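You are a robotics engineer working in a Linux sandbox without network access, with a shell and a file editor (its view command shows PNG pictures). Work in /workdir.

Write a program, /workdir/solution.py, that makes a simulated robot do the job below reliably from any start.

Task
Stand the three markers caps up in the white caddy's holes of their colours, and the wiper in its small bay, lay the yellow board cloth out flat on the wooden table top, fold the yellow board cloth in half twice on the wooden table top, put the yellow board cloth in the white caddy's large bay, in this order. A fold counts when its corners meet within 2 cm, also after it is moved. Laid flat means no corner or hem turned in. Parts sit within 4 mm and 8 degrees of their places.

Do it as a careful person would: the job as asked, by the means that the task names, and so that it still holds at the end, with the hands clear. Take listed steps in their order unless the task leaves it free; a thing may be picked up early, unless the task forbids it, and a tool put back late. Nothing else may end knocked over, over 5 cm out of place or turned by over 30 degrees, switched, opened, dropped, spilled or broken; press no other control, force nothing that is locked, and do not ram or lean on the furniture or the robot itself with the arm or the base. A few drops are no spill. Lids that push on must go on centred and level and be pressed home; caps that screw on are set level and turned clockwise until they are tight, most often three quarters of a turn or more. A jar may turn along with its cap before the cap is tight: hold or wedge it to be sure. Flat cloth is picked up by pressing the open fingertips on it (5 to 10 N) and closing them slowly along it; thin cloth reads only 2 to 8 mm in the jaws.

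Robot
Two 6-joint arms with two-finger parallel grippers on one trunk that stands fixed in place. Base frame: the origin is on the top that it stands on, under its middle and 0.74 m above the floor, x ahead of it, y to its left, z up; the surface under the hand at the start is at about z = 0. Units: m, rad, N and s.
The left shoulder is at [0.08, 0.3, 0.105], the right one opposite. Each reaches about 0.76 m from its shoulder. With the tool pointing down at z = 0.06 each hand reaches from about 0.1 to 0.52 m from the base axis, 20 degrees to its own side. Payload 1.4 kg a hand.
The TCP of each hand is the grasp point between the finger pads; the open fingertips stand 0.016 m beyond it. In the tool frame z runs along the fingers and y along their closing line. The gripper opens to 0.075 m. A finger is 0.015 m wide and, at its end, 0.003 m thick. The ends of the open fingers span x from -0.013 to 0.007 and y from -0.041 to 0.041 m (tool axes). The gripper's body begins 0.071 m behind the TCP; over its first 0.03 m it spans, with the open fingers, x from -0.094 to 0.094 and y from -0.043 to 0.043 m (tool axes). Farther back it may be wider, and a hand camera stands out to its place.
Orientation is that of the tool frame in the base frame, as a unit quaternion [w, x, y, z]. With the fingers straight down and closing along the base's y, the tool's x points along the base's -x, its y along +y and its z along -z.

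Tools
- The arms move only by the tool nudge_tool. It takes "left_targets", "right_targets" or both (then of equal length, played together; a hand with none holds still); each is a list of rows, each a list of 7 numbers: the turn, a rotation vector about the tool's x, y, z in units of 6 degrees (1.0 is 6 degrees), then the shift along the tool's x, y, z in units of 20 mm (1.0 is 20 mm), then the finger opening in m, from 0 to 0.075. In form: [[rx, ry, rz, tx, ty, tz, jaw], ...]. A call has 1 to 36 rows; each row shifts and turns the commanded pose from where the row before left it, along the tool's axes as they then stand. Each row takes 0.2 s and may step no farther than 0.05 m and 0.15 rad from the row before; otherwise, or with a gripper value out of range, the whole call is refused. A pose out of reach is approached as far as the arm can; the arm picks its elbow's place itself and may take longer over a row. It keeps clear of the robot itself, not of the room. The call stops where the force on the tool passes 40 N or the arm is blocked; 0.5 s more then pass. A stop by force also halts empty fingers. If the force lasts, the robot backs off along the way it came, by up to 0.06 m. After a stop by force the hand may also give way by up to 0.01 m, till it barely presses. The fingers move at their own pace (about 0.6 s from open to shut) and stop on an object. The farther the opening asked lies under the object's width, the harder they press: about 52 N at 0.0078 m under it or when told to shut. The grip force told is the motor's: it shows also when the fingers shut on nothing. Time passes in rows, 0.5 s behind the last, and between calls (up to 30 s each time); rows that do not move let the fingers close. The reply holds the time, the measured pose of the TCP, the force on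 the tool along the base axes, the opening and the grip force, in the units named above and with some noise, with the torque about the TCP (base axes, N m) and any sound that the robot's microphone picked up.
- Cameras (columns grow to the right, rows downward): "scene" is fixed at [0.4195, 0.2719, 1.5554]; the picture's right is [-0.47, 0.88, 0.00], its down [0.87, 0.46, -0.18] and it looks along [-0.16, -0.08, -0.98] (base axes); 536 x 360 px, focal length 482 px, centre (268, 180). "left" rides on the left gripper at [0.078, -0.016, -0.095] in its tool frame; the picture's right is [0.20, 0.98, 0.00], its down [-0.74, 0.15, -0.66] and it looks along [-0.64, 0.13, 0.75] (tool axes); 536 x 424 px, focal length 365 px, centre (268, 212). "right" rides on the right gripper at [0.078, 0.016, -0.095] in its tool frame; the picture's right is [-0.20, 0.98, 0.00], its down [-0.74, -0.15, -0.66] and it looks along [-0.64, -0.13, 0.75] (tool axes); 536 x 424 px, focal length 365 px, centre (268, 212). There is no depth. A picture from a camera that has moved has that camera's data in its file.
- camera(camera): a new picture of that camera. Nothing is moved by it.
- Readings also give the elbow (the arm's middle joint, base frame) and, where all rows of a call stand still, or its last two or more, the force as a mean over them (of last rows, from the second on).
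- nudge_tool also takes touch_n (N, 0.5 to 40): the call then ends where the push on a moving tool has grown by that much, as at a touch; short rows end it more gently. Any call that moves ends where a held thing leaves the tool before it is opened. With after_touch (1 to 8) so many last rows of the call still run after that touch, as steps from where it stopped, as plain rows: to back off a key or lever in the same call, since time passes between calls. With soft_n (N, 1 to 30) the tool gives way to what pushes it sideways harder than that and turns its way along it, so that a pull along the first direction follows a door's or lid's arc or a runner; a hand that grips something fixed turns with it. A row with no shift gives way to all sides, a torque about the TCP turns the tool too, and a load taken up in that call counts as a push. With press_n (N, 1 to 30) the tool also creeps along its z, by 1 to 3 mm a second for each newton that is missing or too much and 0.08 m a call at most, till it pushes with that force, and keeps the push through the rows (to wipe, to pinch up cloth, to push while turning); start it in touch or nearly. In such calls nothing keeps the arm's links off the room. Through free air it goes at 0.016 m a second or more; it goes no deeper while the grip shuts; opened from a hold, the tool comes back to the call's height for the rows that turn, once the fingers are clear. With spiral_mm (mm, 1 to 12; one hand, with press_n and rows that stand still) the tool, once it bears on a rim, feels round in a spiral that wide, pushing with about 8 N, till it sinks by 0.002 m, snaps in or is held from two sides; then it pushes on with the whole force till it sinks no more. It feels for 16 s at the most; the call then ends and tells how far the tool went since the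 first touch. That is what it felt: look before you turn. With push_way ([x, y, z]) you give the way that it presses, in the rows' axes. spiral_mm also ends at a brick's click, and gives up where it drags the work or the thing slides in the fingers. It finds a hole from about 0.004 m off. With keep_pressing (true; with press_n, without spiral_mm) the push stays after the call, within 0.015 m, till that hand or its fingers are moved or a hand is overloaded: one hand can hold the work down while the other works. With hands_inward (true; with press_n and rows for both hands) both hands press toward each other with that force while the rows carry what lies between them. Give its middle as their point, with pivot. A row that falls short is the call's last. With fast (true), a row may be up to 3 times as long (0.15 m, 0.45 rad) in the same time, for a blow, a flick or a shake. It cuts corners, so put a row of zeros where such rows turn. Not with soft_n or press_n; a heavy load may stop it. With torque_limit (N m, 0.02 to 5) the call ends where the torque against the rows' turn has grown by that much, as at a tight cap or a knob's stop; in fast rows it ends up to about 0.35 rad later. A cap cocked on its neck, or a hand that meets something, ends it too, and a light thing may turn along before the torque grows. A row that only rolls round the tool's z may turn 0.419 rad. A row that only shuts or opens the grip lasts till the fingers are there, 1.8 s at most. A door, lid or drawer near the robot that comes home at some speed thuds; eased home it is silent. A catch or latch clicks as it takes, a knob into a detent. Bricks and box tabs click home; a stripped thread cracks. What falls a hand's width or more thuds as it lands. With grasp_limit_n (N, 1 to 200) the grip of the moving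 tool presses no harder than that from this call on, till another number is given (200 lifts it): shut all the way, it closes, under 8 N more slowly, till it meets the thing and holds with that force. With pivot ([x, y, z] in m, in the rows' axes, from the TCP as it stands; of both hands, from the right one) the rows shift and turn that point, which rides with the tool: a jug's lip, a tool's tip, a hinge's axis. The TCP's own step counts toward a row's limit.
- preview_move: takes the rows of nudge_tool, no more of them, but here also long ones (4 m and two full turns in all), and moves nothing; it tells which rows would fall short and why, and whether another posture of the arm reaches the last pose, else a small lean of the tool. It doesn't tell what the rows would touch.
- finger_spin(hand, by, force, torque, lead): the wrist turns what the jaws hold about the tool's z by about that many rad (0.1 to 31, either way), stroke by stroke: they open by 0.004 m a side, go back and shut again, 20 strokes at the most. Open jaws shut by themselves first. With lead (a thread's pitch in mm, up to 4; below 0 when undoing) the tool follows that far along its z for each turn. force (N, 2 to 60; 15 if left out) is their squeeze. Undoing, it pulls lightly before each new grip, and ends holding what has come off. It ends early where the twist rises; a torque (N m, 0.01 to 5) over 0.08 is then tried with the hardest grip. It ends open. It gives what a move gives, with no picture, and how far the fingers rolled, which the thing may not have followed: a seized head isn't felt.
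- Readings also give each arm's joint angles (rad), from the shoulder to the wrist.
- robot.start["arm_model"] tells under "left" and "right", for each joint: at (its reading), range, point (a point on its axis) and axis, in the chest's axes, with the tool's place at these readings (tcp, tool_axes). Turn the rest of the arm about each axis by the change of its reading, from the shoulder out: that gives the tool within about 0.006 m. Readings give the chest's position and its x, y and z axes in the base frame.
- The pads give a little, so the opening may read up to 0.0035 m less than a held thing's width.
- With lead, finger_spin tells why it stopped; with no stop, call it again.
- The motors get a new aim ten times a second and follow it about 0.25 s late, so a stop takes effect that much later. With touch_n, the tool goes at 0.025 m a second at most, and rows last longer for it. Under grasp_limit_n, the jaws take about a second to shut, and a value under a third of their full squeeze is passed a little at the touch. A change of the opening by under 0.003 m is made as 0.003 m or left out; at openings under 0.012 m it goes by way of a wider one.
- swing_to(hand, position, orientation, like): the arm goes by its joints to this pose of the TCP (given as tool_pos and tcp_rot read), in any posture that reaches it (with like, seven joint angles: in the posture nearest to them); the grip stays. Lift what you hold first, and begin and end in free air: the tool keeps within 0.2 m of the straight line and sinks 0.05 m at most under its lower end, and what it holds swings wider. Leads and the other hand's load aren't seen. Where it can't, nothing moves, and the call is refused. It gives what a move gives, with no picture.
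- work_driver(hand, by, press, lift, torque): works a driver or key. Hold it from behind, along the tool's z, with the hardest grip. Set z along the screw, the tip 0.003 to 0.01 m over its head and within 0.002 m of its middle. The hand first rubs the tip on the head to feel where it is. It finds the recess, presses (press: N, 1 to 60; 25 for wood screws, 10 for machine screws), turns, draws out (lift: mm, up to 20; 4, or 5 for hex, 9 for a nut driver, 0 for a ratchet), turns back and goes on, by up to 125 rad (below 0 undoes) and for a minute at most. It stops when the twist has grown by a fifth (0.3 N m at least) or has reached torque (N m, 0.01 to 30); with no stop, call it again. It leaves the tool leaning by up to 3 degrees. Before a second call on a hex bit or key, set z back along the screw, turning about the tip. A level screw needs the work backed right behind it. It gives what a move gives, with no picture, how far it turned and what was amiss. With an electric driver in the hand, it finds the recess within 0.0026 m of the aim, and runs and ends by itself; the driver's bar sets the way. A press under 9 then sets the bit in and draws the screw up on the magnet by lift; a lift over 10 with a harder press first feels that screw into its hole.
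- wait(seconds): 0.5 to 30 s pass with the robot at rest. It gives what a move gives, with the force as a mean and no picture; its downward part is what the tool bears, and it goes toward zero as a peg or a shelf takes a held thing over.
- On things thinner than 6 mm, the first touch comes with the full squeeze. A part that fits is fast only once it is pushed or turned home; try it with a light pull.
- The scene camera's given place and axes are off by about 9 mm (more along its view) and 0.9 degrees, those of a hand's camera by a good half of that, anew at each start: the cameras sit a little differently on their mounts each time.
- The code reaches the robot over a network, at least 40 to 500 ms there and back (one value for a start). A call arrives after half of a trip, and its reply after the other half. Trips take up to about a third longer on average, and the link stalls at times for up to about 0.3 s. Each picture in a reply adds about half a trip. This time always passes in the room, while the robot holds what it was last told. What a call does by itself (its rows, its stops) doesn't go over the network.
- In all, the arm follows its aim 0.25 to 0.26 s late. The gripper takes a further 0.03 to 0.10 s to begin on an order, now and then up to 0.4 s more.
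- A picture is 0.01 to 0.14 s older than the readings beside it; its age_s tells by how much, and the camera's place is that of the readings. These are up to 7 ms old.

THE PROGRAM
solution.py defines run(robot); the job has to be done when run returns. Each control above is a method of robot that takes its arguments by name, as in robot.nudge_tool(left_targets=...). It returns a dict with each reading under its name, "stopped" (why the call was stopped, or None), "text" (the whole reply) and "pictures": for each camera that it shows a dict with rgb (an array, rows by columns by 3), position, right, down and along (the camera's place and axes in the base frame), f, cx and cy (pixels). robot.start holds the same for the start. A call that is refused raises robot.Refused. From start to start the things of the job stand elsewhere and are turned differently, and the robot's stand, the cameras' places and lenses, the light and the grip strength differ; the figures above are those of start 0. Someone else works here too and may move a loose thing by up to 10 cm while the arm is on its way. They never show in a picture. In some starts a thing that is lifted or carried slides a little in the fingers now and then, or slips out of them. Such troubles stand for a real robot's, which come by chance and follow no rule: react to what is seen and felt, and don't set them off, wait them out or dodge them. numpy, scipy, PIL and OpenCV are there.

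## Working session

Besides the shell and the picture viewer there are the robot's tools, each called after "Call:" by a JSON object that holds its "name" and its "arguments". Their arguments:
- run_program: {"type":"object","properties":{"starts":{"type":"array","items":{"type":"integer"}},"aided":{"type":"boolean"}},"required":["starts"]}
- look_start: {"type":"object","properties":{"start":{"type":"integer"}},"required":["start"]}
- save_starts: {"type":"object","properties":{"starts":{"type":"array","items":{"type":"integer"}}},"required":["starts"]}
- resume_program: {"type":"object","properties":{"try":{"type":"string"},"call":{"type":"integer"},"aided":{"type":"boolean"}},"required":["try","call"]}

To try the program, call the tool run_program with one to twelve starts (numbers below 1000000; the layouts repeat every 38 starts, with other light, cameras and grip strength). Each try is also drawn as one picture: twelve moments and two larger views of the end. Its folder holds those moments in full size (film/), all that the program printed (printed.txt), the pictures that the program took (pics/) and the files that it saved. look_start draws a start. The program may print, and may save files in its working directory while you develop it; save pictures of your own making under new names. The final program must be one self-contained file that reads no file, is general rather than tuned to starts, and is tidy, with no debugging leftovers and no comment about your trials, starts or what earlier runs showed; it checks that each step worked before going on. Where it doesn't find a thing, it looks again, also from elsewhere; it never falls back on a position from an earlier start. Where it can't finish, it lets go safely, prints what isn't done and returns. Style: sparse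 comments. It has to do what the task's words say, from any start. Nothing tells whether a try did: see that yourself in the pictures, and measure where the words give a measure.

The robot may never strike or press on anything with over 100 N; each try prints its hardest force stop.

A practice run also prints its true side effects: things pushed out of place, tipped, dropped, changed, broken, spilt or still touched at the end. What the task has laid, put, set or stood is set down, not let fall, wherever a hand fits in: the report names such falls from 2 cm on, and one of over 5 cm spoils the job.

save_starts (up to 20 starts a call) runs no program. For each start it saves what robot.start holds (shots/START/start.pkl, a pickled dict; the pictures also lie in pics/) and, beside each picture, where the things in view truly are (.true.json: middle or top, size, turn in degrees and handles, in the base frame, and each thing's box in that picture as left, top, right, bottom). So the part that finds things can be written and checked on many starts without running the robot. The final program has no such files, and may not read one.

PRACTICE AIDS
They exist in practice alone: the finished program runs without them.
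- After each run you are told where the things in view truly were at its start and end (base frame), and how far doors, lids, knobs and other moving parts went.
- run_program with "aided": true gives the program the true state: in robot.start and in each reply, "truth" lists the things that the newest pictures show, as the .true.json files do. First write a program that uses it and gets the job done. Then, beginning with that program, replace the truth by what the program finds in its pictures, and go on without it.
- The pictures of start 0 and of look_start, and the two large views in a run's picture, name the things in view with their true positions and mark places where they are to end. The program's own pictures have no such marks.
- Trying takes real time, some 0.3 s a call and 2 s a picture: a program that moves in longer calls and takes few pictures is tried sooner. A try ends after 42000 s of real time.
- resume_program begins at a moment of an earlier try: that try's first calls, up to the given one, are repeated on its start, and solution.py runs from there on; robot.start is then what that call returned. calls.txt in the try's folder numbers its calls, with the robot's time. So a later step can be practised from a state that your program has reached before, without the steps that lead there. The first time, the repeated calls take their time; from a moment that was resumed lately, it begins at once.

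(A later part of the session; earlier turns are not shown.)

```bash
cd /workdir; cat dev/src/j_cloth.py dev/src/k_main.py
```

```text
AHEAD, LEFT = heading(0), heading(np.pi / 2)
HEM_INSET, HEM_LEAN = 0.045, rad(17)
PASSES = 150


def square_at(middle, depth=CLOTH_SIDE, width=CLOTH_SIDE):
    return [middle + AHEAD * x * depth / 2 + LEFT * y * width / 2 for x, y in ((-1, 1), (-1, -1), (1, -1), (1, 1))]


class Cloth:
    """Spreads, folds and stows the cloth."""

    def __init__(self, bench):
        self.bench, self.body, self.hands = bench, bench.body, Hands(bench)
        self.left, self.right = bench.left, bench.right
        self.spot, self.table_edge, self.looks, self.shares = None, None, [], []
        self.folds, self.is_smooth, self.smoothings, self.slides, self.setbacks = 0, False, 0, 0, 0
        self.sides = cycle(rad([0, -50, 40]))

    def find_spot(self):
        """Picks the free place, before both arms and at the table's far edge, where the cloth is to lie."""
        views = self.hands.look_at({self.left: np.array([0.42, 0.2, 0]), self.right: np.array([0.3, -0.06, 0])})
        bare, ranges = top_view(views, ["wood", "yellow"], 0.0)
        blocked = cv2.morphologyEx(np.uint8((bare < 0.5) & (ranges < 2)), cv2.MORPH_OPEN, np.ones((5, 5), np.uint8)) > 0
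        beyond = np.where(blocked & (TABLE.x > 0.35), TABLE.x, 0.5).min(1)
        self.table_edge = float(np.median(beyond[np.abs(TABLE.y[:, 0] - 0.15) < 0.1]))
        x = self.table_edge - 0.017 - CLOTH_SIDE / 2
        clutter = TABLE.y[blocked & (np.abs(TABLE.x - x) < CLOTH_SIDE / 2) & (TABLE.y < 0.02)]
        self.spot = np.array([x, max(0.1, clutter.max(initial=-1) + 0.012 + CLOTH_SIDE / 2), 0])

    def lay(self, span, turning, aside=0.0, draw=0.025):
        """Lets the cloth hang from both hands and draws it over the table's edge onto its spot; from higher up, it comes nearer."""
        hands, left, right, (x, y, _) = self.hands, self.left, self.right, self.spot + aside * LEFT
        start, line = (tips_of(left) + tips_of(right)) / 2, bearing(tips_of(left) - tips_of(right))
        yaws = {arm: yaw_of(arm) + (np.pi / 2 - line) * (arm in turning) for arm in (left, right)}
        out, near = self.table_edge + 0.055, x - CLOTH_SIDE / 2 + 0.018
        span = max(span, 0.175)
        lean = HEM_LEAN + 3.5 * max(0.205 - span, 0)

        def abreast(*middles):
            return {arm: [(middle + sign * LEFT * span / 2, yaws[arm], toward(-sign * LEFT, lean)) for middle in middles]
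                    for arm, sign in ((left, 1), (right, -1))}

        halfway = heading((line + np.pi / 2) / 2) * span / 2
        lifts = {arm: [(at_height(start + sign * halfway, 0.16), yaw_of(arm), toward(-sign * unit(halfway), lean))]
                 for arm, sign in ((left, 1), (right, -1))}
        hands.carry({arm: lifts[arm] + route for arm, route in abreast((0.42, y, 0.34), (out, y, 0.34)).items()}, 0.2)
        hands.carry(abreast((out, y, 0.17), (near + max(0.055 - draw, 0), y, draw), (near, y, 0.012)), 0.2)
        hands.let_go([left, right], 0.034, -0.008 * AHEAD)

    def hindrance(self, points):
        """How far each point is from where the left hand can easily take cloth: in reach, off the caddy's walls and the markers."""
        reach, local = np.linalg.norm(points - self.left.base, axis=1), apply(inverse(self.bench.caddy), points)[:, :2]
        room = np.maximum(BAY_HALF - np.abs(local - LARGE_BAY[:2]).max(1), (np.abs(local) - CADDY_HALF).max(1))
        flaws = [0.17 - reach, reach - 0.42, points[:, 0] - self.table_edge + 0.03, 5 * (0.045 - room)]
        flaws += [0.17 - np.linalg.norm(points[:, :2] - post[:2], axis=1) for post in self.body.posts]
        return np.maximum(flaws, 0).sum(0)

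    def take_hold(self, outline, quad):
        """Takes loose cloth by its outline, on another side each time, and folded cloth by its top layer."""
        if self.folds or distance(outline.points.mean(0), self.bay()) < 0.12:
            depths = cv2.distanceTransform(outline.mask, cv2.DIST_L2, 3) * TABLE.step
            points = np.stack([TABLE.x, TABLE.y, 0 * TABLE.x], 2)[depths > 0.7 * min(depths.max(), 0.04)]
            offsets = np.linalg.norm(points - quad.on_side(1, 0.047) - 0.03 * quad.inward[1], axis=1)
            self.hands.pluck(self.left, at_height(points[np.argmin(offsets + 2 * self.hindrance(points))], 0.008))
        else:
            points = outline.points
            best = int(np.argmax(points @ heading(next(self.sides))))
            steps = np.abs(wrap(np.arange(len(points)) - best - 40 * (outline.share > 0.45), len(points)))
            index = int(np.argmin(steps * TABLE.step + 10 * self.hindrance(points)))
            self.hands.scoop({self.left: Grasp(points[index], outline.inward(index), 0.028, tilt=rad(3.5))})

    def unfurl(self, outline, quad):
        """Hung from any point, the cloth ends in a corner; hung from both of them, in a corner next to that one."""
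        hands, left, right, (x, y, _) = self.hands, self.left, self.right, self.spot
        self.body.park(right)
        try:
            self.take_hold(outline, quad)
        finally:
            self.folds, self.shares = 0, []
        top = self.spot + [0.025, 0, 0.6]
        hands.carry({left: [(at_height(tips_of(left), 0.25), yaw_of(left), UPRIGHT), (top, bearing(top - left.base), UPRIGHT)]}, 0.22)
        hands.catch(right, tips_of(left))
        reach, out = heading(rad(80)) * min(distance(tips_of(left), tips_of(right)) - 0.03, 0.3) / 2, self.table_edge + 0.07
        for middles in ([(x + 0.1, y + 0.07, 0.34), (out, y + 0.06, 0.32)], [(out, y + 0.06, 0.16), (x - 0.11, y + 0.08, 0.03)]):
            hands.carry({left: [(middle + reach, 0.0, UPRIGHT) for middle in middles],
                         right: [(middle - reach, rad(80), toward(heading(1.2), rad(25))) for middle in middles]}, 0.2)
        hands.let_go([left])
        third = hands.find_tip(left, np.cross(unit(reach), UP), np.array([x + 0.08, y + 0.04, 0]))
        hem = max(third.edges, key=lambda edge: edge @ (tips_of(right) - third.tip))
        hands.scoop({left: Grasp(third.tip + 0.04 * hem, unit(third.inward - hem * (third.inward @ hem)))})
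        self.lay(min(distance(tips_of(left), tips_of(right)) + 0.01, CLOTH_SIDE - 0.07), [left], 0.015, 0.09)

    def hem_grasps(self, quad, side, *how):
        """Both hands on the near or the far hem, away from its corners so that these stay flat."""
        return {arm: Grasp(quad.on_side(side, sign * HEM_INSET), quad.inward[side], *how, yaw=bearing(sign * quad.along[side]), lean=HEM_LEAN)
                for arm, sign in ((self.left, 1 - side), (self.right, side - 1))}

    def spread(self, outline, quad):
        """Lays the cloth anew from its better hem or, if it is bunched or that doesn't help, from scratch."""
        flaws = {side: abs(quad.lengths[side] - CLOTH_SIDE) + quad.dents[side] + 0.01 * (side == 0) for side in (0, 2)}
        sides = [side for side in sorted(flaws, key=flaws.get) if flaws[side] < 0.08
                 and all(0.168 < grasp.point[0] < self.table_edge - 0.012 for grasp in self.hem_grasps(quad, side).values())]
        needed, self.is_smooth = min(self.shares[-1] + 0.03, 0.9) if self.shares else 0.52, False
        if sides and not self.folds and quad.share > needed and self.setbacks < 3 and len(self.shares) < 6:
            side = sides[self.setbacks % len(sides)]
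            self.hands.scoop(self.hem_grasps(quad, side))
            span = max(distance(tips_of(self.left), tips_of(self.right)), min(quad.lengths[side], CLOTH_SIDE) - 2 * HEM_INSET)
            self.lay(span, [self.left, self.right])
            self.shares.append(quad.share)
        else:
            self.unfurl(outline, quad)

    def stretch(self, corners, way, z, pulls=None):
        """Pats down the corners of a hem, pulls it along if asked, and strokes it out to them. Each arm has a corner and the way out to it."""
        self.hands.pat({arm: (corner - 0.011 * (out + way), unit(out + way)) for arm, (corner, out) in corners.items()}, z)
        self.hands.touch({arm: (corner - 0.06 * out - 0.014 * way, way) for arm, (corner, out) in corners.items()}, z)
        self.hands.stroke({arm: [pulls[arm] if pulls else STILL, 0.058 * out] for arm, (_, out) in corners.items()})

    def smooth(self, quad):
        """Pulls the open cloth square onto its spot and smooths its near hem."""
        grasps, skew = self.hem_grasps(quad, 0), bearing(quad.inward[0] - quad.inward[2])
        self.is_smooth, self.smoothings = True, self.smoothings + 1
        self.left.jaw = self.right.jaw = 0.004
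        self.body.travel({arm: first_in_reach(arm, grasp.poses(arm), 0.04) @ BACKED for arm, grasp in grasps.items()})
        points = np.array([grasp.point for grasp in grasps.values()])
        pulls = self.spot + (points - quad.corners.mean(0)) @ rot(skew * UP) - points
        pulls[:, 0] = np.maximum(pulls[:, 0] - max(pulls[:, 0].max(), 0), np.minimum(0.178 - points[:, 0], 0))
        pulls[:, 1] = np.clip(pulls[:, 1].mean(), -0.015, 0.015)
        self.stretch({self.left: (quad.corners[0], -quad.along[0]), self.right: (quad.corners[1], quad.along[0])},
                     -quad.inward[0], 0.002, dict(zip(grasps, pulls)))

    def fold_over(self, quad, side, grasps, z, peak, overhang):
        """Lays this side on the opposite one. The hem comes to lie beyond the fingertips, which stop short by that.
        Returns the way that it went and, for each arm, the corner and the way out to it."""
        hands, way, along = self.hands, unit(quad.inward[side] - quad.inward[side - 2]), -quad.along[side - 2]
        hands.scoop(grasps, z)
        insets = {arm: (grasp.point - quad.corners[side + (arm is self.right)]) @ quad.along[side] for arm, grasp in grasps.items()}
        outs = {arm: -along * np.sign(inset) for arm, inset in insets.items()}
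        corners = {arm: quad.corners[side - 1 - (arm is self.right)] for arm in grasps}
        yaws = {arm: yaw_of(arm) for arm in grasps}

        def swing(*places):
            ends = {arm: corners[arm] + along * insets[arm] - way * overhang[0] - outs[arm] * overhang[1] for arm in grasps}
            hands.carry({arm: [(grasp.point + (ends[arm] - grasp.point) * share + min(height, peak) * UP, yaws[arm], toward(-outs[arm], grasp.lean))
                               for share, height in places] for arm, grasp in grasps.items()}, 0.13)

        swing((0.12, 0.04), (0.25, 0.072), (0.5, 0.1), (0.72, 0.078))
        if len(grasps) == 1 and Outline([hands.look()], z).cover(quad, side, 0.055) > 0.08:
            swing((0.5, 0.1), (0.27, 0.07), (0.1, 0.03), (0.06, 0.011))
            hands.let_go(list(grasps), aside=-0.012 * way)
            raise Setback("a layer was left behind")
        for places in ([(0.95, 0.033), (1.0, 0.011)], [(1.0, 0.011)]):
            corners = {arm: hands.sight(arm, corners[arm], way, outs[arm], z) for arm in grasps}
            swing(*places)
        hands.let_go(list(grasps), aside=0.012 * way)
        return {arm: (corners[arm], outs[arm]) for arm in grasps}, way

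    def fold_once(self, quad):
        """Lays the near half on the far half."""
        corners, way = self.fold_over(quad, 0, self.hem_grasps(quad, 0, 0.016, 0.009), 0.002, 0.08, (0.015, 0))
        self.folds, self.smoothings, self.looks = 1, 0, list(quad.corners[2:] - 0.08 * AHEAD)
        self.stretch(corners, way, 0.004)

    def fold_again(self, strip):
        """Lays the left half on the right half."""
        self.body.park(self.right)
        grasp = Grasp(strip.on_side(3, 0.068), strip.inward[3], 0.023, tilt=rad(4.7))
        corners, way = self.fold_over(strip, 3, {self.left: grasp}, 0.004, 0.04, (0.004, 0.003))
        self.folds, self.slides, self.looks = 2, 0, [strip.corners[2] - 0.07 * AHEAD + 0.04 * LEFT]
        for inset, approach in ((HEM_INSET, 0), (0.011, 1)):
            self.hands.pat({arm: (corner - inset * out - 0.011 * way, unit(way + approach * out)) for arm, (corner, out) in corners.items()}, 0.008)

    def stow(self, packet):
        """Draws the folded cloth by its spine over the rim and into the bay."""
        hands, arm = self.hands, self.left
        self.body.park(self.right)
        self.bench.caddy_in(self.bench.look_over(arm, apply(self.bench.caddy, LARGE_BAY), back=0.13))
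        bay, across = self.bay() - 0.004 * AHEAD, self.bench.caddy[:3, 1]
        hands.shovel(arm, packet.on_side(3, packet.lengths[3] / 2), packet.inward[3], 0.006)
        way = across * np.sign(across[1])
        yaw = yaw_of(arm) + wrap(bearing(way) - bearing(-packet.inward[3]))
        first = (at_height(tips_of(arm), 0.045) - 0.02 * packet.inward[3], yaw_of(arm), UPRIGHT)
        hands.carry({arm: [first] + [(bay + way * s + z * UP, yaw, UPRIGHT) for s, z in ((-0.25, 0.04), (-0.13, 0.06), (-0.03, 0.06))]})
        hands.carry({arm: [(bay + way * s + z * UP, yaw, UPRIGHT) for s, z in ((0.016, 0.04), (0.038, 0.018))]}, 0.08)
        hands.let_go([arm], 0.03)
        self.looks = [bay]

    def slide(self, middle):
        """Draws the folded cloth to the middle of the bay under one fingertip, which shifts no layer."""
        arm, step = self.left, self.bay() + 0.003 * (LEFT - AHEAD) - middle
        self.slides, self.looks, arm.jaw = self.slides + 1, [self.bay()], 0.004
        self.body.travel({arm: arm.within_reach(pointing(middle + 0.075 * UP, bearing(middle - arm.base)), margin=0.1)})
        self.hands.touch({arm: (middle, STILL)}, 0.012)
        self.hands.stroke({arm: [step + 0.003 * unit(step)]})

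    def bay(self):
        return at_height(apply(self.bench.caddy, LARGE_BAY), 0)

    def room_in_bay(self, points):
        return BAY_HALF - np.abs(apply(inverse(self.bench.caddy), points) - LARGE_BAY)[..., :2].max()

    def corners_meet(self, arm, quad, corner, limit, turns=(0,)):
        """Whether close looks, from these sides, show the layers' corners within the limit of each other."""
        point, inward = at_height(quad.corners[corner], 0.006), unit(quad.inward[corner] + quad.inward[corner - 1])
        return all(corner_spread(self.hands.peer(arm, point, rot(rad(turn) * UP) @ inward), point, inward, 0.0035 * self.folds) < limit
                   for turn in turns)

    def set_down(self):
        """Draws whatever is still held onto the table and takes the hands off it."""
        arms = [self.left, self.right]
        high = [arm for arm in arms if arm.jaw == 0 and tips_of(arm)[2] > 0.07]
        with suppress(Setback):
            if len(high) == 1:
                self.body.park(self.right if self.left in high else self.left)
        if high:
            middle = np.mean([tips_of(arm) for arm in high], 0)
            places = {arm: self.spot + 0.8 * at_height(tips_of(arm) - middle, 0) for arm in high}
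            ends = {arm: np.array([max(place[0] - 0.1, 0.21), place[1], 0.04]) for arm, place in places.items()}
            try:
                self.hands.carry({arm: [(point, yaw_of(arm), UPRIGHT) for point in (at_height(places[arm], middle[2]), ends[arm])] for arm in high})
            except Setback:
                with suppress(Setback):
                    self.body.travel({arm: arm.within_reach(pointing(end + TIP * UP, bearing(end - arm.base))) for arm, end in ends.items()}, 0.15)
        with suppress(Setback):
            self.hands.let_go(arms)

    def put_away(self):
        self.find_spot()
        for _ in range(PASSES):
            try:
                if self.advance():
                    return
                self.setbacks = 0
            except Setback:
                self.setbacks += 1
                self.set_down()
        raise Failed("the cloth could not be folded and put away")

    def advance(self):
        """Measures the cloth and takes the step that its shape calls for. A bad fold is undone. True once the job is done."""
        looks, self.looks = self.looks, square_at(self.spot - 0.03 * AHEAD, 0.23, 0.26)
        outline = self.hands.measure(looks, (0.002, 0.004, 0.008)[self.folds], -0.1 if self.folds else 0.08)
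        quad, middle, folds = outline.quad(AHEAD), outline.points.mean(0), self.folds * (self.setbacks < 3)
        is_stowed = folds == 2 and outline.share > 0.18 and self.room_in_bay(outline.points) > -0.008
        is_in_sight = is_stowed and self.room_in_bay(quad.corners[2]) > 0.012
        if is_in_sight and self.corners_meet(self.left, quad, 2, 0.017, (-12, 12)):
            return True
        if folds == 2 and not is_in_sight and self.room_in_bay(middle) > 0.045 and self.slides < 3:
            self.slide(middle)
        elif folds == 2 and middle[1] < 0.23 and self.is_packet(quad):
            self.stow(quad)
        elif folds and self.is_strip(quad):
            self.fold_again(quad)
        elif self.is_smooth and self.is_flat(quad) and self.is_handy(quad):
            self.fold_once(quad)
        elif not self.is_smooth and self.is_open(quad) and self.is_handy(quad):
            self.smooth(quad)
        else:
            self.spread(outline, quad)
        return False

    def is_packet(self, quad):
        return quad.measures(CLOTH_SIDE / 2, CLOTH_SIDE / 2, 0.025, 0.022) and self.corners_meet(self.right, quad, 2, 0.02)

    def is_strip(self, quad):
        return (quad.measures(CLOTH_SIDE / 2, CLOTH_SIDE, 0.018, 0.022)
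                and self.corners_meet(self.left, quad, 3, 0.015) and self.corners_meet(self.right, quad, 2, 0.015))

    def is_open(self, quad):
        return quad.measures(CLOTH_SIDE, CLOTH_SIDE, 0.045, 0.03) and quad.share > 0.92

    def is_flat(self, quad):
        """The demands ease a little once the cloth has been smoothed several times in vain."""
        ease = min(1 + 0.08 * max(self.smoothings - 3, 0), 1.5)
        return (quad.measures(CLOTH_SIDE - 0.003, CLOTH_SIDE - 0.003, 0.012 * ease, 0.011 * ease) and quad.share > 0.92
                and quad.blunts.max() < 0.0105 * ease and quad.skews.max() < rad(3.5) * ease)

    def is_handy(self, quad):
        xs = quad.corners[:, 0]
        return np.abs(quad.corners - square_at(self.spot)).max() < 0.065 and xs.min() > 0.166 and xs.max() < self.table_edge + 0.012


def run(robot):
    bench = Bench(robot)
    parts, cloth = Parts(bench), Cloth(bench)
    steps = {"standing the markers in their holes": lambda: [parts.stand_marker(colour) for colour in bench.hole_colours[::-1]],
             "putting the wiper in its bay": parts.stow_wiper,
             "spreading, folding and stowing the cloth": cloth.put_away}
    try:
        bench.survey()
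        for name in list(steps):
            steps[name]()
            del steps[name]
    except (Failed, robot.Refused) as error:
        print(f"Stopped: {error}. Not done: {'; '.join(steps)}.")
        with suppress(Failed, robot.Refused):
            (parts.put_back if len(steps) > 1 else cloth.set_down)()
    with suppress(Failed, robot.Refused):
        bench.body.park(bench.left, bench.right)
```

```bash
cd /workdir; cat dev/src/i_hands.py dev/src/h_outline.py
```

```text
FINGER_END = np.array([0.003, 0, TIP])
UPRIGHT = STILL = np.zeros(3)
WRIST_TURN = rad(102)
BACKED = frame([0, 0, -0.03], np.eye(3))


def tips_of(arm):
    return apply(arm.pose, FINGER_END)


def tilt_of(arm):
    """The turn that takes an upright hand to this one the shortest way."""
    fingers = arm.pose[:3, 2]
    return unit(np.cross(-UP, fingers)) * np.arccos(np.clip(-fingers[2], -1, 1))


def yaw_of(arm):
    return bearing(-rot(-tilt_of(arm)) @ arm.pose[:3, 0])


def toward(way, angle):
    """The tilt that swings the fingertips this way."""
    return np.cross(way, UP) * angle


def with_tips_at(point, axes):
    return frame(point - axes @ FINGER_END, axes)


def downward(poses):
    """The way down in the axes of hands that are posed alike."""
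    return unit(sum(-pose[2, :3] for pose in poses)).tolist()


def holds_cloth(arm):
    return arm.jaw == 0 and arm.width > 0.00015 and arm.squeeze > 4


def hanging_tip(view, line):
    """Where the lowest point of the hanging cloth is seen, as far off as this upright line, and how wide the cloth looks
    just above it; or None. Cloth seen at a glancing angle is as pale as wood, so only what is above the horizon counts."""
    camera = view.camera
    way, rays = at_height(line - camera.position, 0), camera.rays(np.dstack(np.indices(view.clear.shape)[::-1]))
    points = camera.position + rays * (way @ way / np.maximum(rays @ way, 1e-6))[..., None]
    aside = (points - line) @ np.cross(UP, unit(way))
    zone = (view.clear > 0.5) & (np.abs(aside) < 0.13) & (points[..., 2] > camera.position[2] - 0.004)
    labels, count = ndimage.label(zone & (view.likeness("yellowish") > 0.5))
    cloth = (labels > 0) & (np.bincount(labels[view.likeness("yellow") > 0.5], minlength=count + 1)[labels] >= 30)
    if not cloth.any():
        return None
    points, aside = points[cloth], aside[cloth]
    lowest = points[:, 2].argmin()
    band = (np.abs(points[:, 2] - points[lowest, 2] - 0.018) < 0.002) & (np.abs(aside - aside[lowest]) < 0.04)
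    return points[lowest], np.ptp(aside[band]) if band.any() else 0.0


def edge_on(sights):
    """The yaw along which a flap looks narrowest, from ways that it was seen along and its widths."""
    yaws = rad(np.arange(0, 180, 5))
    shapes = np.abs(np.sin(yaws[:, None] - [bearing(way) for _, way, _ in sights])) + 0.15
    return yaws[np.argmax(shapes @ [width for *_, width in sights] / np.linalg.norm(shapes, axis=1))]


class Grasp:
    """Where to take the cloth: across a point of its outline, closing along the way inward. One fingertip comes down
    on the table, a gap before the outline, the other one so deep on the cloth. With no yaw given it may close askew."""

    def __init__(self, point, inward, depth=0.021, gap=0.008, tilt=rad(2.8), yaw=None, lean=0.0):
        self.point, self.inward, self.yaw, self.lean = point, inward, yaw, lean
        self.jaw, self.gap, self.tilt = depth + gap, gap, tilt

    def poses(self, arm):
        out, is_free = unit(self.point - arm.base), self.yaw is None
        wanted = bearing(out) if is_free else self.yaw
        options = (product((0, 15, -15, 30, -30, 45, -45), (0, 5, -5, 10, -10, 15, 20, 25, -15, -20), (0, 180)) if is_free
                   else product((0, 10, -10, 20, -20), range(0, 25, 4), [0]))
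        for turn, lean, flip in rad(sorted(options, key=lambda option: np.abs(option) @ [1.5, 1.2, 0.1])):
            inward = rot(turn * UP) @ self.inward
            yaw = wanted + wrap(bearing(inward) + np.pi / 2 - wanted, np.pi) + flip
            axes = rot(toward(inward, self.tilt)) @ pointing(UP, yaw, self.lean + lean)[:3, :3]
            yield with_tips_at(self.point - inward * self.gap + axes[:, 1] * np.sign(axes[:, 1] @ inward) * self.jaw / 2, axes)


def first_in_reach(arm, poses, margin):
    """The first of these grasps that the hand can hover over, press down in and lift."""
    for pose in poses:
        joints = arm.solve(pose @ BACKED, margin=margin)
        if joints is not None and all(arm.solve(shifted(pose, z * UP), joints, margin) is not None for z in (-0.003, 0.014)):
            return pose
    raise Setback(f"the {arm.side} hand cannot reach the cloth")


class Hands:
    """Looks at, pinches and carries cloth."""

    def __init__(self, bench):
        self.bench, self.body = bench, bench.body
        self.left, self.right = bench.left, bench.right

    def postures(self, arm, rows):
        """Joint readings for rows of fingertip position, yaw and tilt, leaning outward by as little more as it takes."""
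        route, lean = [arm.joints], 0.0
        for row in rows:
            out, axes = unit(at_height(row, 0) - arm.base), rot(row[4:]) @ pointing(UP, row[3])[:3, :3]
            for lean in np.arange(max(lean - rad(7.5), 0), rad(116), rad(2.5)):
                joints = arm.solve(with_tips_at(row[:3], rot(toward(out, lean)) @ axes), route[-1], 0.06)
                if joints is not None:
                    break
            else:
                raise Setback(f"the {arm.side} hand cannot reach {np.round(row[:3], 2)}")
            route.append(joints)
        return route

    def carry(self, routes, speed=0.15):
        """Moves the fingertips in straight lines through each arm's list of (point, yaw, tilt)."""
        stops = {arm: np.array([np.hstack(stop) for stop in [(tips_of(arm), yaw_of(arm), tilt_of(arm))] + route])
                 for arm, route in routes.items()}
        counts = np.max([np.linalg.norm(np.diff(rows[:, :3], axis=0), axis=1) for rows in stops.values()], 0) // 0.03 + 1
        joints = {}
        for arm, rows in stops.items():
            out = np.array([bearing(row[:3] - arm.base) for row in rows])
            rows[:, 3] = out + wrap(rows[:, 3] - out)
            rows[1:, 3] = np.clip(rows[:, 3], out - WRIST_TURN, out + WRIST_TURN)[1:]
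            joints[arm] = self.postures(arm, np.concatenate([np.linspace(a, b, int(count) + 1)[1:]
                                                             for a, b, count in zip(rows, rows[1:], counts)]))
        holding, done = [arm for arm in routes if holds_cloth(arm)], 0
        for _ in range(3):
            stopped = self.body.follow({arm: route[min(done + 1, len(route) - 1):] for arm, route in joints.items()}, speed)
            if not all(map(holds_cloth, holding)):
                raise Setback("the cloth slipped out")
            if not stopped:
                return
            done = int(np.argmin(sum(np.linalg.norm(np.subtract(route, arm.joints), axis=1) for arm, route in joints.items())))
        raise Setback(stopped)

    def shift(self, arms, step):
        self.carry({arm: [(tips_of(arm) + step, yaw_of(arm), tilt_of(arm))] for arm in arms})

    def let_go(self, arms, jaw=0.04, aside=STILL):
        """Opens the jaws and lifts the hands. Moving aside meanwhile gives a hem room to spring flat."""
        self.body.grip({arm: 0.013 if aside.any() else jaw for arm in arms})
        for arm in arms:
            arm.jaw = jaw
        if aside.any():
            self.shift(arms, aside)
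        self.shift(arms, 0.05 * UP + aside)

    def touch(self, places, z):
        """Lays the shut fingertips on each arm's point. They come in an arc, going the given way, to push over what stands up."""
        for arm in places:
            arm.jaw = 0.004
        for arc in ([(0.03, 0.04)], [(0.024, 0.026), (0.012, 0.012), (0, 0), (0, -0.001)]):
            self.carry({arm: [(at_height(point - way * back, z + height), yaw_of(arm), tilt_of(arm)) for back, height in arc]
                        for arm, (point, way) in places.items()}, 0.1)

    def pat(self, places, z):
        self.touch(places, z - 0.004)
        self.shift(places, 0.035 * UP)

    def stroke(self, routes):
        """Slides the fingertips through each arm's steps, pressing lightly, and lifts them."""
        counts = np.max([np.linalg.norm(route, axis=1) for route in routes.values()], 0) // 0.011 + 1
        paths = {arm: np.cumsum([STILL] * 3 + [step / count for step, count in zip(route, counts) for _ in range(int(count))], 0)
                 for arm, route in routes.items()}
        self.body.play({arm: [shifted(arm.read_pose, step) for step in path] for arm, path in paths.items()},
                       press_n=2, push_way=downward(arm.pose for arm in routes))
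        self.body.play({arm: [shifted(arm.read_pose, height * UP) for height in (0.015, 0.03, 0.05)] for arm in routes})

    def sight(self, arm, corner, way, out, z):
        """Where a corner that points this way and outward truly is, as far as the hand's camera shows it."""
        outline = Outline([self.look(arm)], z)
        hem, tip = outline.edge(corner - 0.024 * out, -way, 0.045), outline.tip(way + out)
        if hem is not None:
            corner = corner + way * ((hem - corner) @ way)
        if tip is not None and distance(tip.tip, corner) < 0.025:
            corner = corner + out * ((tip.tip - corner) @ out + 0.002)
        return corner

    def scoop(self, grasps, z=0.002):
        """Takes the cloth; a hand that has closed on nothing tries again, a little deeper."""
        missed = grasps
        for _ in range(3):
            poses = self.hover(missed, z)
            self.pinch(missed, poses)
            missed = {arm: grasp for arm, grasp in grasps.items() if not holds_cloth(arm)}
            if not missed:
                return
            for grasp in missed.values():
                grasp.jaw += 0.004
        raise Setback("the fingers closed on nothing")

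    def pluck(self, arm, point):
        """Pinches up the top layer of the cloth at this point."""
        for turn, half in ((90, 0.018), (90, 0.022), (110, 0.022), (70, 0.026)):
            grasp = Grasp(point, heading(bearing(point - arm.base) + rad(turn)), half, half, 0.0)
            pose, arm.jaw = first_in_reach(arm, grasp.poses(arm), 0.04), grasp.jaw
            self.body.travel({arm: pose @ BACKED})
            self.pinch({arm: grasp}, {arm: pose})
            if holds_cloth(arm):
                return
        raise Setback("the fingers closed on nothing")

    def hover(self, grasps, z):
        """Brings the open hands over their grasps and looks where the outline is. Returns the poses to press in."""
        for arm, grasp in grasps.items():
            arm.jaw = grasp.jaw
        self.body.travel({arm: first_in_reach(arm, grasp.poses(arm), 0.04) @ BACKED for arm, grasp in grasps.items()})
        poses = {}
        for arm, grasp in grasps.items():
            grasp.point = Outline([self.look(arm)], z).edge(grasp.point, grasp.inward)
            if grasp.point is None:
                raise Setback("the cloth has moved")
            axes = arm.pose[:3, :3]
            poses[arm] = first_in_reach(arm, sorted(grasp.poses(arm), key=lambda pose: distance(pose[:3, :3], axes)), 0.0)
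        return poses

    def pinch(self, grasps, poses):
        """Presses the open fingertips down, closes them and lifts them a little."""
        body = self.body
        body.glide({arm: [shifted(pose, 0.01 * UP), shifted(pose, -0.003 * UP)] for arm, pose in poses.items()}, 0.07)
        press = dict(press_n=6, push_way=downward(poses.values()))
        body.grip({arm: arm.jaw for arm in poses}, 2, **press)
        for arm, grasp in grasps.items():
            grasp.point = at_height(tips_of(arm), 0) + grasp.inward * ((grasp.point - tips_of(arm)) @ grasp.inward)
        for rows in (1, 2, 2, 2):
            if not body.grip({arm: 0.0 for arm in poses}, rows, **press):
                break
        # Pressing leaves the aim far under the table top; a call of its own brings it back.
        lift = ((0.012, 0), (0.024, 0.002), (0.034, 0.007))
        body.play({arm: [shifted(arm.read_pose, height * UP + slack * grasp.inward) for height, slack in lift] for arm, grasp in grasps.items()})

    def shovel(self, arm, point, inward, z):
        """Slides one finger, nearly flat, under a fold, shuts the jaws and turns the hand upright. No layer is dragged."""
        body, grasp = self.body, Grasp(point, inward, 0.038, 0.012, yaw=bearing(inward) + np.pi / 2)
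        self.hover({arm: grasp}, z)
        grasp.tilt = rad(68)
        pose = first_in_reach(arm, grasp.poses(arm), 0.04)
        try:
            body.go(arm, shifted(pose, 0.025 * UP))
            body.go(arm, shifted(pose, 0.002 * UP), speed=0.05)
            press = dict(press_n=2, push_way=downward([pose]))
            body.grip({arm: arm.jaw}, 2, **press)
            body.play({arm: [shifted(arm.read_pose, inward * 0.038 * min(k / 7, 1)) for k in range(1, 9)]}, **press)
            body.play({arm: [shifted(arm.read_pose, -0.0012 * k * UP) for k in range(1, 5)]}, [0.75, 0.5, 0.25, 0])
            body.grip({arm: 0.0})
            if not holds_cloth(arm) or arm.width < 0.0025:
                body.grip({arm: 0.02})
                body.go(arm, shifted(arm.pose, -0.045 * inward), speed=0.08)
                raise Setback("the finger did not get under the cloth")
        finally:
            self.carry({arm: [(at_height(tips_of(arm) - back * inward, 0.035), yaw_of(arm), tilt)
                              for back, tilt in ((0.01, tilt_of(arm)), (0.03, UPRIGHT))]})

    def catch(self, arm, top):
        """Takes the lowest corner of the cloth that hangs from this point, with the jaws along its faces."""
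        tip, out, sights, jammed = top - 0.35 * UP, bearing(top - arm.base), {}, np.inf
        arm.jaw = JAW_OPEN
        for count, turn in enumerate(rad([-25, 10, 45, 10] * 4)):
            self.body.travel({arm: arm.within_reach(pointing(tip - 0.125 * heading(out + turn) + 0.025 * UP, out + turn, rad(75)))})
            view = self.look(arm)
            eye, seen, miss = view.camera.position, hanging_tip(view, tip), np.inf
            if seen is None or seen[0][2] < eye[2]:
                tip = tip + 0.07 * UP if seen is None else seen[0] - 0.04 * UP
            else:
                sights[turn] = (eye, unit(seen[0] - eye), seen[1])
                tip, miss = crossing([sight[:2] for sight in sights.values()]) if len(sights) > 1 else (seen[0], np.inf)
            tip = np.clip(tip, top - [0.08, 0.08, 0.42], top + [0.08, 0.08, -0.2])
            if len(sights) == 3 and miss < 0.006 + 0.0006 * count:
                jammed, sights = self.close_on(arm, tip, edge_on(sights.values()), jammed), {}
                if holds_cloth(arm):
                    return
        raise Setback("the hanging corner was not caught")

    def close_on(self, arm, tip, best, jammed):
        """Shuts the jaws on the hanging tip, along a yaw near the best one, which it returns. The hand comes from below,
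        so that it pushes nothing aside, and lets go unless it holds the tip flat."""
        options = product(bearing(tip - arm.base) + rad(np.arange(-55, 61, 5)), rad([116, 110, 104, 98, 90]))
        for yaw, lean in sorted(options, key=lambda way: abs(wrap(way[0] - best, np.pi)) - 2 * way[1] + (abs(way[0] - jammed) < 0.6)):
            axes = pointing(UP, yaw, lean)[:3, :3]
            grasp = frame(tip - axes @ [0.003, 0, 0], axes)
            back = shifted(grasp, -0.1 * heading(yaw) - 0.015 * UP)
            postures = (arm.solve(pose, margin=0.06) for pose in (grasp, back))
            if apply(back, HAND_POINTS)[:, 2].min() > 0.065 and all(
                    joints is not None and self.body.gap(self.left.joints, joints) > ARM_GAP for joints in postures):
                self.body.travel({arm: back})
                self.body.go(arm, grasp, speed=0.08)
                self.body.play({arm: [arm.read_pose] * 4}, [0.75, 0.5, 0.25, 0])
                if not holds_cloth(arm) or arm.width > 0.0045:
                    self.body.grip({arm: JAW_OPEN})
                    self.body.go(arm, back)
                return yaw
        raise Setback("the hanging corner is out of reach")

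    def look(self, arm=None):
        view = self.bench.look(arm)
        for other in (self.left, self.right):
            if other is not arm:
                view.hide(other.skeleton(other.joints), 0.055)
        return view

    def viewpoint(self, arm, point):
        """Joint readings that have the point in the upper half of the picture, clear of the fingers."""
        out, near = bearing(point - arm.base), 0.215 - distance(point[:2], arm.base[:2])
        yaw = out - np.sign(arm.base[1]) * rad(75) * (near > 0)
        for lean in rad(np.arange(0, 60, 3)):
            pose = pointing(0.125 * UP, yaw, lean)
            eye = pose @ arm.mount
            ray = eye[:3, :3] @ [0, -0.28, 1]
            pose = shifted(pose, at_height(point - eye[:3, 3] + ray * eye[2, 3] / ray[2], 0) + max(near, 0) * heading(out))
            joints = arm.solve(self.body.over_posts(pose), margin=0.04)
            if joints is not None:
                return joints
        raise Setback(f"the {arm.side} hand cannot look at {np.round(point, 2)}")

    def peer(self, arm, point, inward):
        """A slanting view of the point, from outside and close by, right between the open fingers."""
        ray, out, wanted = unit(FINGER_END - arm.mount[:3, 3]), unit(at_height(point, 0) - arm.base), unit(inward - 1.7 * UP)
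        options = [(rot(toward(out, lean)) @ pointing(UP, bearing(inward) + turn, pitch)[:3, :3], lean)
                   for turn, lean, pitch in rad(list(product(range(-72, 73, 8), range(0, 49, 8), range(-24, 25, 6))))]
        for axes, _ in sorted(options, key=lambda option: distance(option[0] @ ray, wanted) + 0.15 * option[1])[:250]:
            way, lowest = axes @ ray, ((HAND_POINTS - FINGER_END) @ axes[2]).min()
            joints = arm.solve(with_tips_at(point + way * (0.043 - point[2] - lowest) / way[2], axes), margin=0.06)
            if joints is not None:
                arm.jaw = JAW_OPEN
                self.body.travel({arm: joints})
                return self.look(arm)
        raise Setback(f"the {arm.side} hand cannot look at {np.round(point, 2)}")

    def look_at(self, points):
        """A view of each arm's point."""
        postures = {arm: self.viewpoint(arm, point) for arm, point in points.items()}
        if len(points) > 1 and self.body.gap(postures[self.left], postures[self.right]) < ARM_GAP:
            return [view for arm in points for view in self.look_at({arm: points[arm]})]
        for arm in points:
            arm.jaw = JAW_OPEN
        self.body.travel(postures)
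        return [self.look(arm) for arm in points]

    def look_around(self, points, divide=0.08):
        """Views of all the points, each by the arm on its side of the divide."""
        queues = {self.left: [p for p in points if p[1] > divide], self.right: [p for p in points if p[1] <= divide]}
        views = []
        while any(queues.values()):
            views += self.look_at({arm: queue.pop(0) for arm, queue in queues.items() if queue})
        return views

    def measure(self, points, z=0.002, divide=0.08):
        """The cloth's whole outline. The looks begin at these points."""
        views, visited = self.look_around(points, divide), list(points)
        if not views or Outline(views).share < 0.07:
            self.look()
            self.bench.views = self.bench.views[:1]
            visited.append(self.bench.search("cloth", cloth_middle, ["yellow"]))
            views += self.look_around(visited[-1:], divide)
        for _ in range(5):
            outline = Outline(views, z)
            blind = outline.points[outline.ranges > 0.4]
            novelty = np.linalg.norm(blind[:, None] - visited, axis=2).min(1)
            if len(blind) < 12 or novelty.max() < 0.05:
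                break
            visited.append(blind[np.argsort(novelty)[len(blind) * 3 // 4]])
            views += self.look_around(visited[-1:], divide)
        outline = Outline(views, z)
        if outline.share < 0.07:
            raise Setback("the cloth has moved")
        return outline

    def find_tip(self, arm, way, near):
        """The corner of the cloth that reaches farthest this way."""
        views = []
        for _ in range(5):
            views += self.look_at({arm: near})
            outline = Outline(views)
            corner = outline.tip(way)
            if corner is not None and distance(corner.tip, near) < 0.05:
                return corner
            near = outline.points[np.argmax(outline.points @ way)] if outline.found else near - 0.08 * way
        raise Setback("no corner was found")


CLOTH_SIDE = 0.295
TABLE = Plan((-0.05, 0.65), (-0.3, 0.9), 0.002)


def top_view(views, colours, z):
    """How like the colours each cell of the table is, and how far off the nearest camera that saw it was."""
    total, weights = 0, 1e-9
    for view in views:
        eye = view.camera.position
        weight = (TABLE.draw(view, view.clear, z) > 0.99) / ((TABLE.x - eye[0]) ** 2 + (TABLE.y - eye[1]) ** 2 + eye[2] ** 2) ** 4
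        total = total + weight * TABLE.draw(view, np.max([view.likeness(colour) for colour in colours], 0), z)
        weights = weights + weight
    return total / weights, np.float32(weights ** -0.125)


def line_strength(image):
    fine = image - cv2.GaussianBlur(image, (0, 0), 2.5)
    return np.max([np.hypot(*(cv2.filter2D(fine, -1, cv2.getGaborKernel((25, 25), 1.3, angle, 6, 0.3, phase)) for phase in (0, np.pi / 2)))
                   for angle in rad(np.arange(0, 180, 15))], 0)


def corner_spread(view, corner, inward, thickness):
    """How far apart the corners of a stack of cloth are. Hems show as fine lines, which fence off the top layer."""
    steps = np.arange(-0.03, 0.062, 0.0005)
    cells = corner + steps[:, None, None] * (rot(rad(45) * UP) @ inward) + steps[:, None] * (rot(rad(-45) * UP) @ inward)
    pixels = view.camera.project(cells)
    clear = sample(view.clear, pixels) > 0.99
    cloth = ndimage.binary_opening(clear & (sample(view.likeness("yellow"), pixels) > 0.5))
    if cloth.mean() < 0.15:
        return np.inf
    strength = line_strength(sample(view.log[..., :2].mean(2), pixels))
    patches = ndimage.label(ndimage.binary_opening(clear & (strength < 2.6 * np.percentile(strength[cloth], 25)), iterations=3))[0]
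    top = patches == np.bincount(patches[-45:, -45:].ravel(), minlength=2)[1:].argmax() + 1
    if np.sum(top & cloth) < 2000:
        return np.inf
    for _ in range(4):
        level = ndimage.maximum_filter(np.where(top, strength, 0), 3)
        top |= (level > 0) & (strength > level)
    patches = ndimage.label(cloth | top)[0]
    outer, upper = ([cells[mask][np.argmin(cells[mask] @ rot(turn * UP) @ inward)] for turn in rad([-fan, 0, fan])]
                    for mask, fan in ((patches == patches[top][0], 28), (top, 20)))
    ray = corner - view.camera.position
    return max(distance(outer[0], outer[2]), *(distance(a + ray * thickness / ray[2], b) for a, b in product(upper, outer)))


class Corner:
    """A corner of the cloth's outline: its tip, the ways along its edges and into it, and where these edges would meet."""

    def __init__(self, tip, lines):
        self.tip, self.edges, self.apex = tip, [way for _, way in lines], crossing(lines)[0]
        self.inward = unit(sum(self.edges))
        self.is_square = abs(self.edges[0] @ self.edges[1]) < 0.35


class Outline:
    """The cloth's outline on the table, pieced together from views."""

    def __init__(self, views, z=0.002):
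        yellow, ranges = top_view(views, ["yellow"], z)
        self.mask = cv2.morphologyEx(np.uint8(yellow > 0.5), cv2.MORPH_OPEN, np.ones((3, 3), np.uint8))
        contours = cv2.findContours(cv2.morphologyEx(self.mask, cv2.MORPH_CLOSE, np.ones((7, 7), np.uint8)),
                                    cv2.RETR_EXTERNAL, cv2.CHAIN_APPROX_NONE)[0]
        cells = max(contours, key=cv2.contourArea)[:, 0] if contours else np.zeros((1, 2), np.int32)
        self.share = cv2.contourArea(cells) * (TABLE.step / CLOTH_SIDE) ** 2
        self.found = self.share > 0.015
        cells = ndimage.gaussian_filter1d(cells.astype(float), 1.0, axis=0, mode="wrap")
        closed = np.r_[cells, cells[:1]]
        lengths = np.r_[0, np.cumsum(np.linalg.norm(np.diff(closed, axis=0), axis=1))]
        cells = np.stack([np.interp(np.arange(0, lengths[-1] + 1e-6, 1.0), lengths, column) for column in closed.T], 1)
        self.points = np.c_[TABLE.to_table(cells), np.zeros(len(cells))]
        self.ranges = sample(cv2.dilate(ranges, np.ones((5, 5), np.uint8)), cells, 10.0)
        self.seen = self.ranges < 2

    def stretch(self, index, steps):
        return (index + steps) % len(self.points)

    def inward(self, index):
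        behind, ahead = self.points[self.stretch(index, np.array([-12, 12]))]
        return unit(np.cross(ahead - behind, UP))

    def corner(self, index, steps=range(3, 20)):
        lines = []
        for sign in (-1, 1):
            points = self.points[self.stretch(index, sign * np.array(steps))]
            way = np.linalg.svd(points - points.mean(0), full_matrices=False)[2][0]
            lines.append((points.mean(0), way * np.sign(way @ (points[-1] - points[0]))))
        return Corner(self.points[index], lines)

    def tip(self, way):
        """The corner that reaches farthest this way, or None if it is not in sight."""
        index = int(np.argmax(self.points @ way))
        return self.corner(index) if self.found and self.seen[self.stretch(index, np.arange(-4, 5))].all() else None

    def edge(self, near, inward, radius=0.03):
        """Where the outline crosses the line that runs inward through this point, or None."""
        offsets = self.points[self.seen] - at_height(near, 0)
        along = offsets[(np.abs(offsets @ np.cross(UP, inward)) < 0.012) & (np.abs(offsets @ inward) < radius)] @ inward
        return at_height(near, 0) + inward * np.median(along) if self.found and len(along) > 2 else None

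    def cover(self, quad, side, width):
        """How much of the band along this side of the quad is covered."""
        ends = quad.corners[[side, side - 3]]
        band = np.zeros_like(self.mask)
        cv2.fillPoly(band, [np.int32(TABLE.to_cells(np.r_[ends, ends[::-1] + width * quad.inward[side]]))], 1)
        return np.sum(band * self.mask) / band.sum()

    def quad(self, ahead):
        """The four outermost corners, for sides that run about along and across this way."""
        angle = rad(cv2.minAreaRect(np.float32(self.points[:, :2] * 1000))[2])
        ahead = heading(bearing(ahead) + wrap(angle - bearing(ahead), np.pi / 2))
        return Quad(self, [int(np.argmax(self.points @ (x * ahead + y * np.cross(UP, ahead))))
                           for x, y in ((-1, 1), (-1, -1), (1, -1), (1, 1))])


def cloth_middle(view):
    outline = Outline([view])
    return outline.points.mean(0) if outline.share > 0.06 else None


class Quad:
    """Corners: near left, near right, far right, far left. Side k runs from corner k to the next one."""

    def __init__(self, outline, indices):
        ends, self.share = [outline.corner(index, range(4, 25)) for index in indices], outline.share
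        self.corners = np.array([end.apex if end.is_square and distance(end.apex, end.tip) < 0.015 else end.tip for end in ends])
        self.blunts = np.array([distance(outline.corner(index, range(12, 36)).apex, outline.points[index]) for index in indices])
        sides = np.roll(self.corners, -1, 0) - self.corners
        self.lengths = np.linalg.norm(sides, axis=1)
        self.along = sides / (self.lengths[:, None] + 1e-9)
        self.inward = np.cross(UP, self.along)
        self.skews = np.abs(np.arcsin((self.along * np.roll(self.along, 1, 0)).sum(1).clip(-1, 1)))
        depths = np.abs(((outline.points[:, None] - self.corners) * self.inward).sum(2))
        self.dents = np.array([depths[depths.argmin(1) == k, k].max(initial=0) for k in range(4)])

    def on_side(self, k, inset):
        """The point of side k that is this far from its first corner or, below zero, from its second one."""
        return self.corners[(k + (inset < 0)) % 4] + self.along[k] * inset

    def measures(self, depth, width, slack, dent):
        """Whether it is a rectangle of this size."""
        return (np.abs(self.lengths - [width, depth, width, depth]).max() < slack and self.dents.max() < dent
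                and self.skews.max() < rad(10))
```

```bash
cd /workdir; grep SPREAD runs/080_start*/log.txt | cut -c9-200 | head -120; cat dev/hooks.py
```

```text
_start106/log.txt:  SPREAD fold_once l 666 est 4.4 true 8.3 in -138
_start106/log.txt:  SPREAD fold_once r 668 est 4.8 true 3.0 in 130
_start106/log.txt:  SPREAD fold_again r 699 est 50.6 true 31.4 in 131
_start106/log.txt:  SPREAD fold_once l 1255 est 12.4 true 27.3 in -144
_start106/log.txt:  SPREAD fold_once r 1257 est 5.4 true 28.7 in 128
_start107/log.txt:  SPREAD fold_once l 300 est 7.9 true 3.7 in -134
_start107/log.txt:  SPREAD fold_once r 302 est 4.7 true 3.0 in 135
_start107/log.txt:  SPREAD fold_again r 331 est 18.5 true 18.2 in 132
_start107/log.txt:  SPREAD stow l 363 est 20.3 true 14.5 in 135
_start107/log.txt:  SPREAD fold_once l 731 est 9.3 true 10.0 in -137
_start107/log.txt:  SPREAD fold_once r 733 est 7.1 true 3.7 in 133
_start107/log.txt:  SPREAD fold_once l 1157 est 7.8 true 9.5 in -138
_start107/log.txt:  SPREAD fold_once r 1159 est 6.0 true 3.7 in 131
_start107/log.txt:  SPREAD fold_again r 1188 est 22.5 true 23.6 in 130
_start108/log.txt:  SPREAD fold_once l 325 est 34.0 true 34.7 in -138
_start108/log.txt:  SPREAD fold_once l 1162 est 14.8 true 9.5 in -135
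_start108/log.txt:  SPREAD fold_once r 1164 est 21.0 true 21.2 in 134
_start109/log.txt:  SPREAD fold_once l 400 est 6.4 true 7.5 in -136
_start109/log.txt:  SPREAD fold_once r 402 est 7.7 true 3.7 in 133
_start109/log.txt:  SPREAD fold_again r 433 est 25.5 true 27.2 in 136
_start110/log.txt:  SPREAD fold_once l 766 est 6.0 true 12.7 in -137
_start110/log.txt:  SPREAD fold_once r 768 est 6.8 true 4.1 in 133
_start110/log.txt:  SPREAD fold_again r 799 est 22.8 true 28.2 in 133
_start111/log.txt:  SPREAD fold_once l 693 est 11.3 true 7.7 in -134
_start111/log.txt:  SPREAD fold_once r 695 est 6.3 true 5.9 in 136
_start111/log.txt:  SPREAD fold_once l 1192 est 5.0 true 17.7 in -134
_start111/log.txt:  SPREAD fold_once r 1194 est 11.1 true 9.5 in 135
_start113/log.txt:  SPREAD fold_once l 435 est 9.8 true 6.5 in -134
_start113/log.txt:  SPREAD fold_once r 437 est 5.3 true 1.4 in 135
_start113/log.txt:  SPREAD fold_again r 468 est 22.6 true 21.7 in 135
_start113/log.txt:  SPREAD fold_once l 628 est 6.8 true 9.9 in -134
_start113/log.txt:  SPREAD fold_once r 630 est 7.5 true 6.4 in 135
_start113/log.txt:  SPREAD fold_again r 659 est 30.2 true 30.6 in 136
_start113/log.txt:  SPREAD fold_once l 907 est 20.3 true 20.0 in -129
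_start113/log.txt:  SPREAD fold_once l 1163 est 11.4 true 13.0 in -132
_start113/log.txt:  SPREAD fold_once r 1165 est 4.6 true 2.2 in 137
_start113/log.txt:  SPREAD fold_again r 1196 est 21.2 true 22.5 in 135
_start114/log.txt:  SPREAD fold_once l 301 est 6.8 true 5.2 in -130
_start114/log.txt:  SPREAD fold_once r 303 est 7.8 true 2.2 in 138
_start114/log.txt:  SPREAD fold_again r 334 est 15.7 true 16.2 in 136
_start114/log.txt:  SPREAD stow l 357 est 18.0 true 15.1 in 133
_start114/log.txt:  SPREAD fold_once l 887 est 3.7 true 4.1 in -126
_start114/log.txt:  SPREAD fold_once r 889 est 10.9 true 10.8 in 144
_start115/log.txt:  SPREAD fold_once l 481 est 23.6 true 14.8 in -138
_start115/log.txt:  SPREAD fold_once l 1048 est 12.5 true 20.4 in -131
_start115/log.txt:  SPREAD fold_once r 1050 est 4.5 true 12.2 in 140
_start116/log.txt:  SPREAD fold_once l 941 est 21.7 true 5.1 in -132
_start116/log.txt:  SPREAD fold_once l 1328 est 11.8 true 4.7 in -124
_start116/log.txt:  SPREAD fold_once r 1330 est 8.0 true 15.1 in 145
_start116/log.txt:  SPREAD fold_again r 1359 est 7.5 true 36.5 in 145
_start116/log.txt:  SPREAD stow l 1384 est 50.9 true 36.9 in 135
_start117/log.txt:  SPREAD fold_once l 342 est 4.4 true 3.7 in -128
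_start117/log.txt:  SPREAD fold_once r 344 est 9.3 true 7.7 in 142
_start117/log.txt:  SPREAD fold_once l 533 est 4.2 true 3.2 in -138
_start117/log.txt:  SPREAD fold_once r 535 est 4.7 true 8.1 in 132
_start117/log.txt:  SPREAD fold_once l 735 est 7.7 true 4.1 in -129
_start117/log.txt:  SPREAD fold_once r 737 est 6.1 true 3.7 in 142
from itertools import combinations
PRESSED = {}; KIND = ['job']; LAST = [None]; OUT = []
def say(*a): log(*a); OUT.append(' '.join(map(str, a)))
_grip = Body.grip
def grip(self, jaws, rows=1, **o):
    r = _grip(self, jaws, rows, **o)
    if 'press_n' in o and min(jaws.values()) > 0: PRESSED.update({a: (a.pose, a.width) for a in jaws})
    return r
Body.grip = grip
_pinch = Hands.pinch
def pinch(self, grasps, poses):
    edges = {a: g.point for a, g in grasps.items()}
    _pinch(self, grasps, poses)
    for a, g in grasps.items():
        P, w = PRESSED[a]; y = P[:3, 1] * np.sign(P[:3, 1] @ g.inward); tips = apply(P, FINGER_END)
        log('SCOOP', dict(kind=KIND[0], arm=a.side[0], n=COUNT['call'], depth=mm(g.jaw - g.gap), gap=mm(g.gap), tilt=round(float(np.degrees(g.tilt)), 1),
            io=round(float(g.inward @ unit(g.point - a.base)), 2), lean=int(np.degrees(np.arcsin(abs(P[2, 0])))), true_tilt=round(float(np.degrees(np.arcsin(y[2]))), 1),
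            true_gap=round(float((edges[a] - tips) @ g.inward + w / 2) * 1000, 1), z=round(float(tips[2]) * 1000, 1), w=round(a.width * 1000, 1), held=bool(holds_cloth(a))))
Hands.pinch = pinch
for _n in ('unfurl', 'spread', 'smooth', 'fold_once', 'fold_again', 'stow', 'slide', 'set_down'):
    spy(Cloth, _n, lambda s, *a, _n=_n: (KIND.__setitem__(0, _n), LAST.__setitem__(0, None)), lambda s, r, *a, _n=_n: LAST.__setitem__(0, _n))
def corners(bench):
    t = [t for t in bench.body.truth or [] if 'cloth' in t['name']]
    return np.array(t[0]['own_corners']) if t else None
def peek(hands, arms, tag):
    log('  PEEK', KIND[0], tag, [(a.side[0], hands.bench.look(a).n, mm(tips_of(a))) for a in arms]); T(hands.bench, tag)
spy(Hands, 'shovel', None, lambda s, r, arm, *a: (log('  SHOVEL w%.1f' % (arm.width * 1000)), peek(s, [arm], 'shovelled')))
spy(Hands, 'pluck', lambda s, arm, p: log('  PLUCK', mm(p)), lambda s, r, arm, p: log('  PLUCKED w%.1f' % (arm.width * 1000)))
_corner_spread = corner_spread
def corner_spread(view, point, inward, thickness):
    KEEP.add(view.n); d = _corner_spread(view, point, inward, thickness); C = corners(BENCH[0]); ray = unit(view.camera.position - point); true = -1
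    tag = 'fold_once' if thickness < .005 else 'stow' if point[1] > .5 else 'fold_again'
    log('  CLOSEUP', tag, view.arm.side[0], view.n, int(np.degrees(bearing(ray))), int(np.degrees(np.arcsin(ray[2]))), mm(point)); T(BENCH[0], 'closeup')
    if C is not None:
        C = C[np.argsort(np.linalg.norm(C - point, axis=1))[:2 if tag == 'fold_once' else 4]]; true = max(distance(a, b) for a, b in combinations(C, 2))
    say('  SPREAD', tag, view.arm.side[0], view.n, 'est %.1f true %.1f' % (min(d, .999) * 1000, true * 1000), 'in', int(np.degrees(bearing(inward)))); return d
spy(Cloth, 'room_in_bay', None, lambda s, r, p: r > -.05 and log('  room %.1f' % (r * 1000), np.ndim(p)))
spy(Hands, 'measure', None, lambda s, o, *a: (LAST[0] in ('fold_once', 'fold_again', 'stow', 'slide') and T(s.bench, 'RESULT ' + LAST[0]), KIND.__setitem__(0, 'job')))
spy(Cloth, 'fold_once', lambda s, *a: S(s.bench, 'FLAT'))
```

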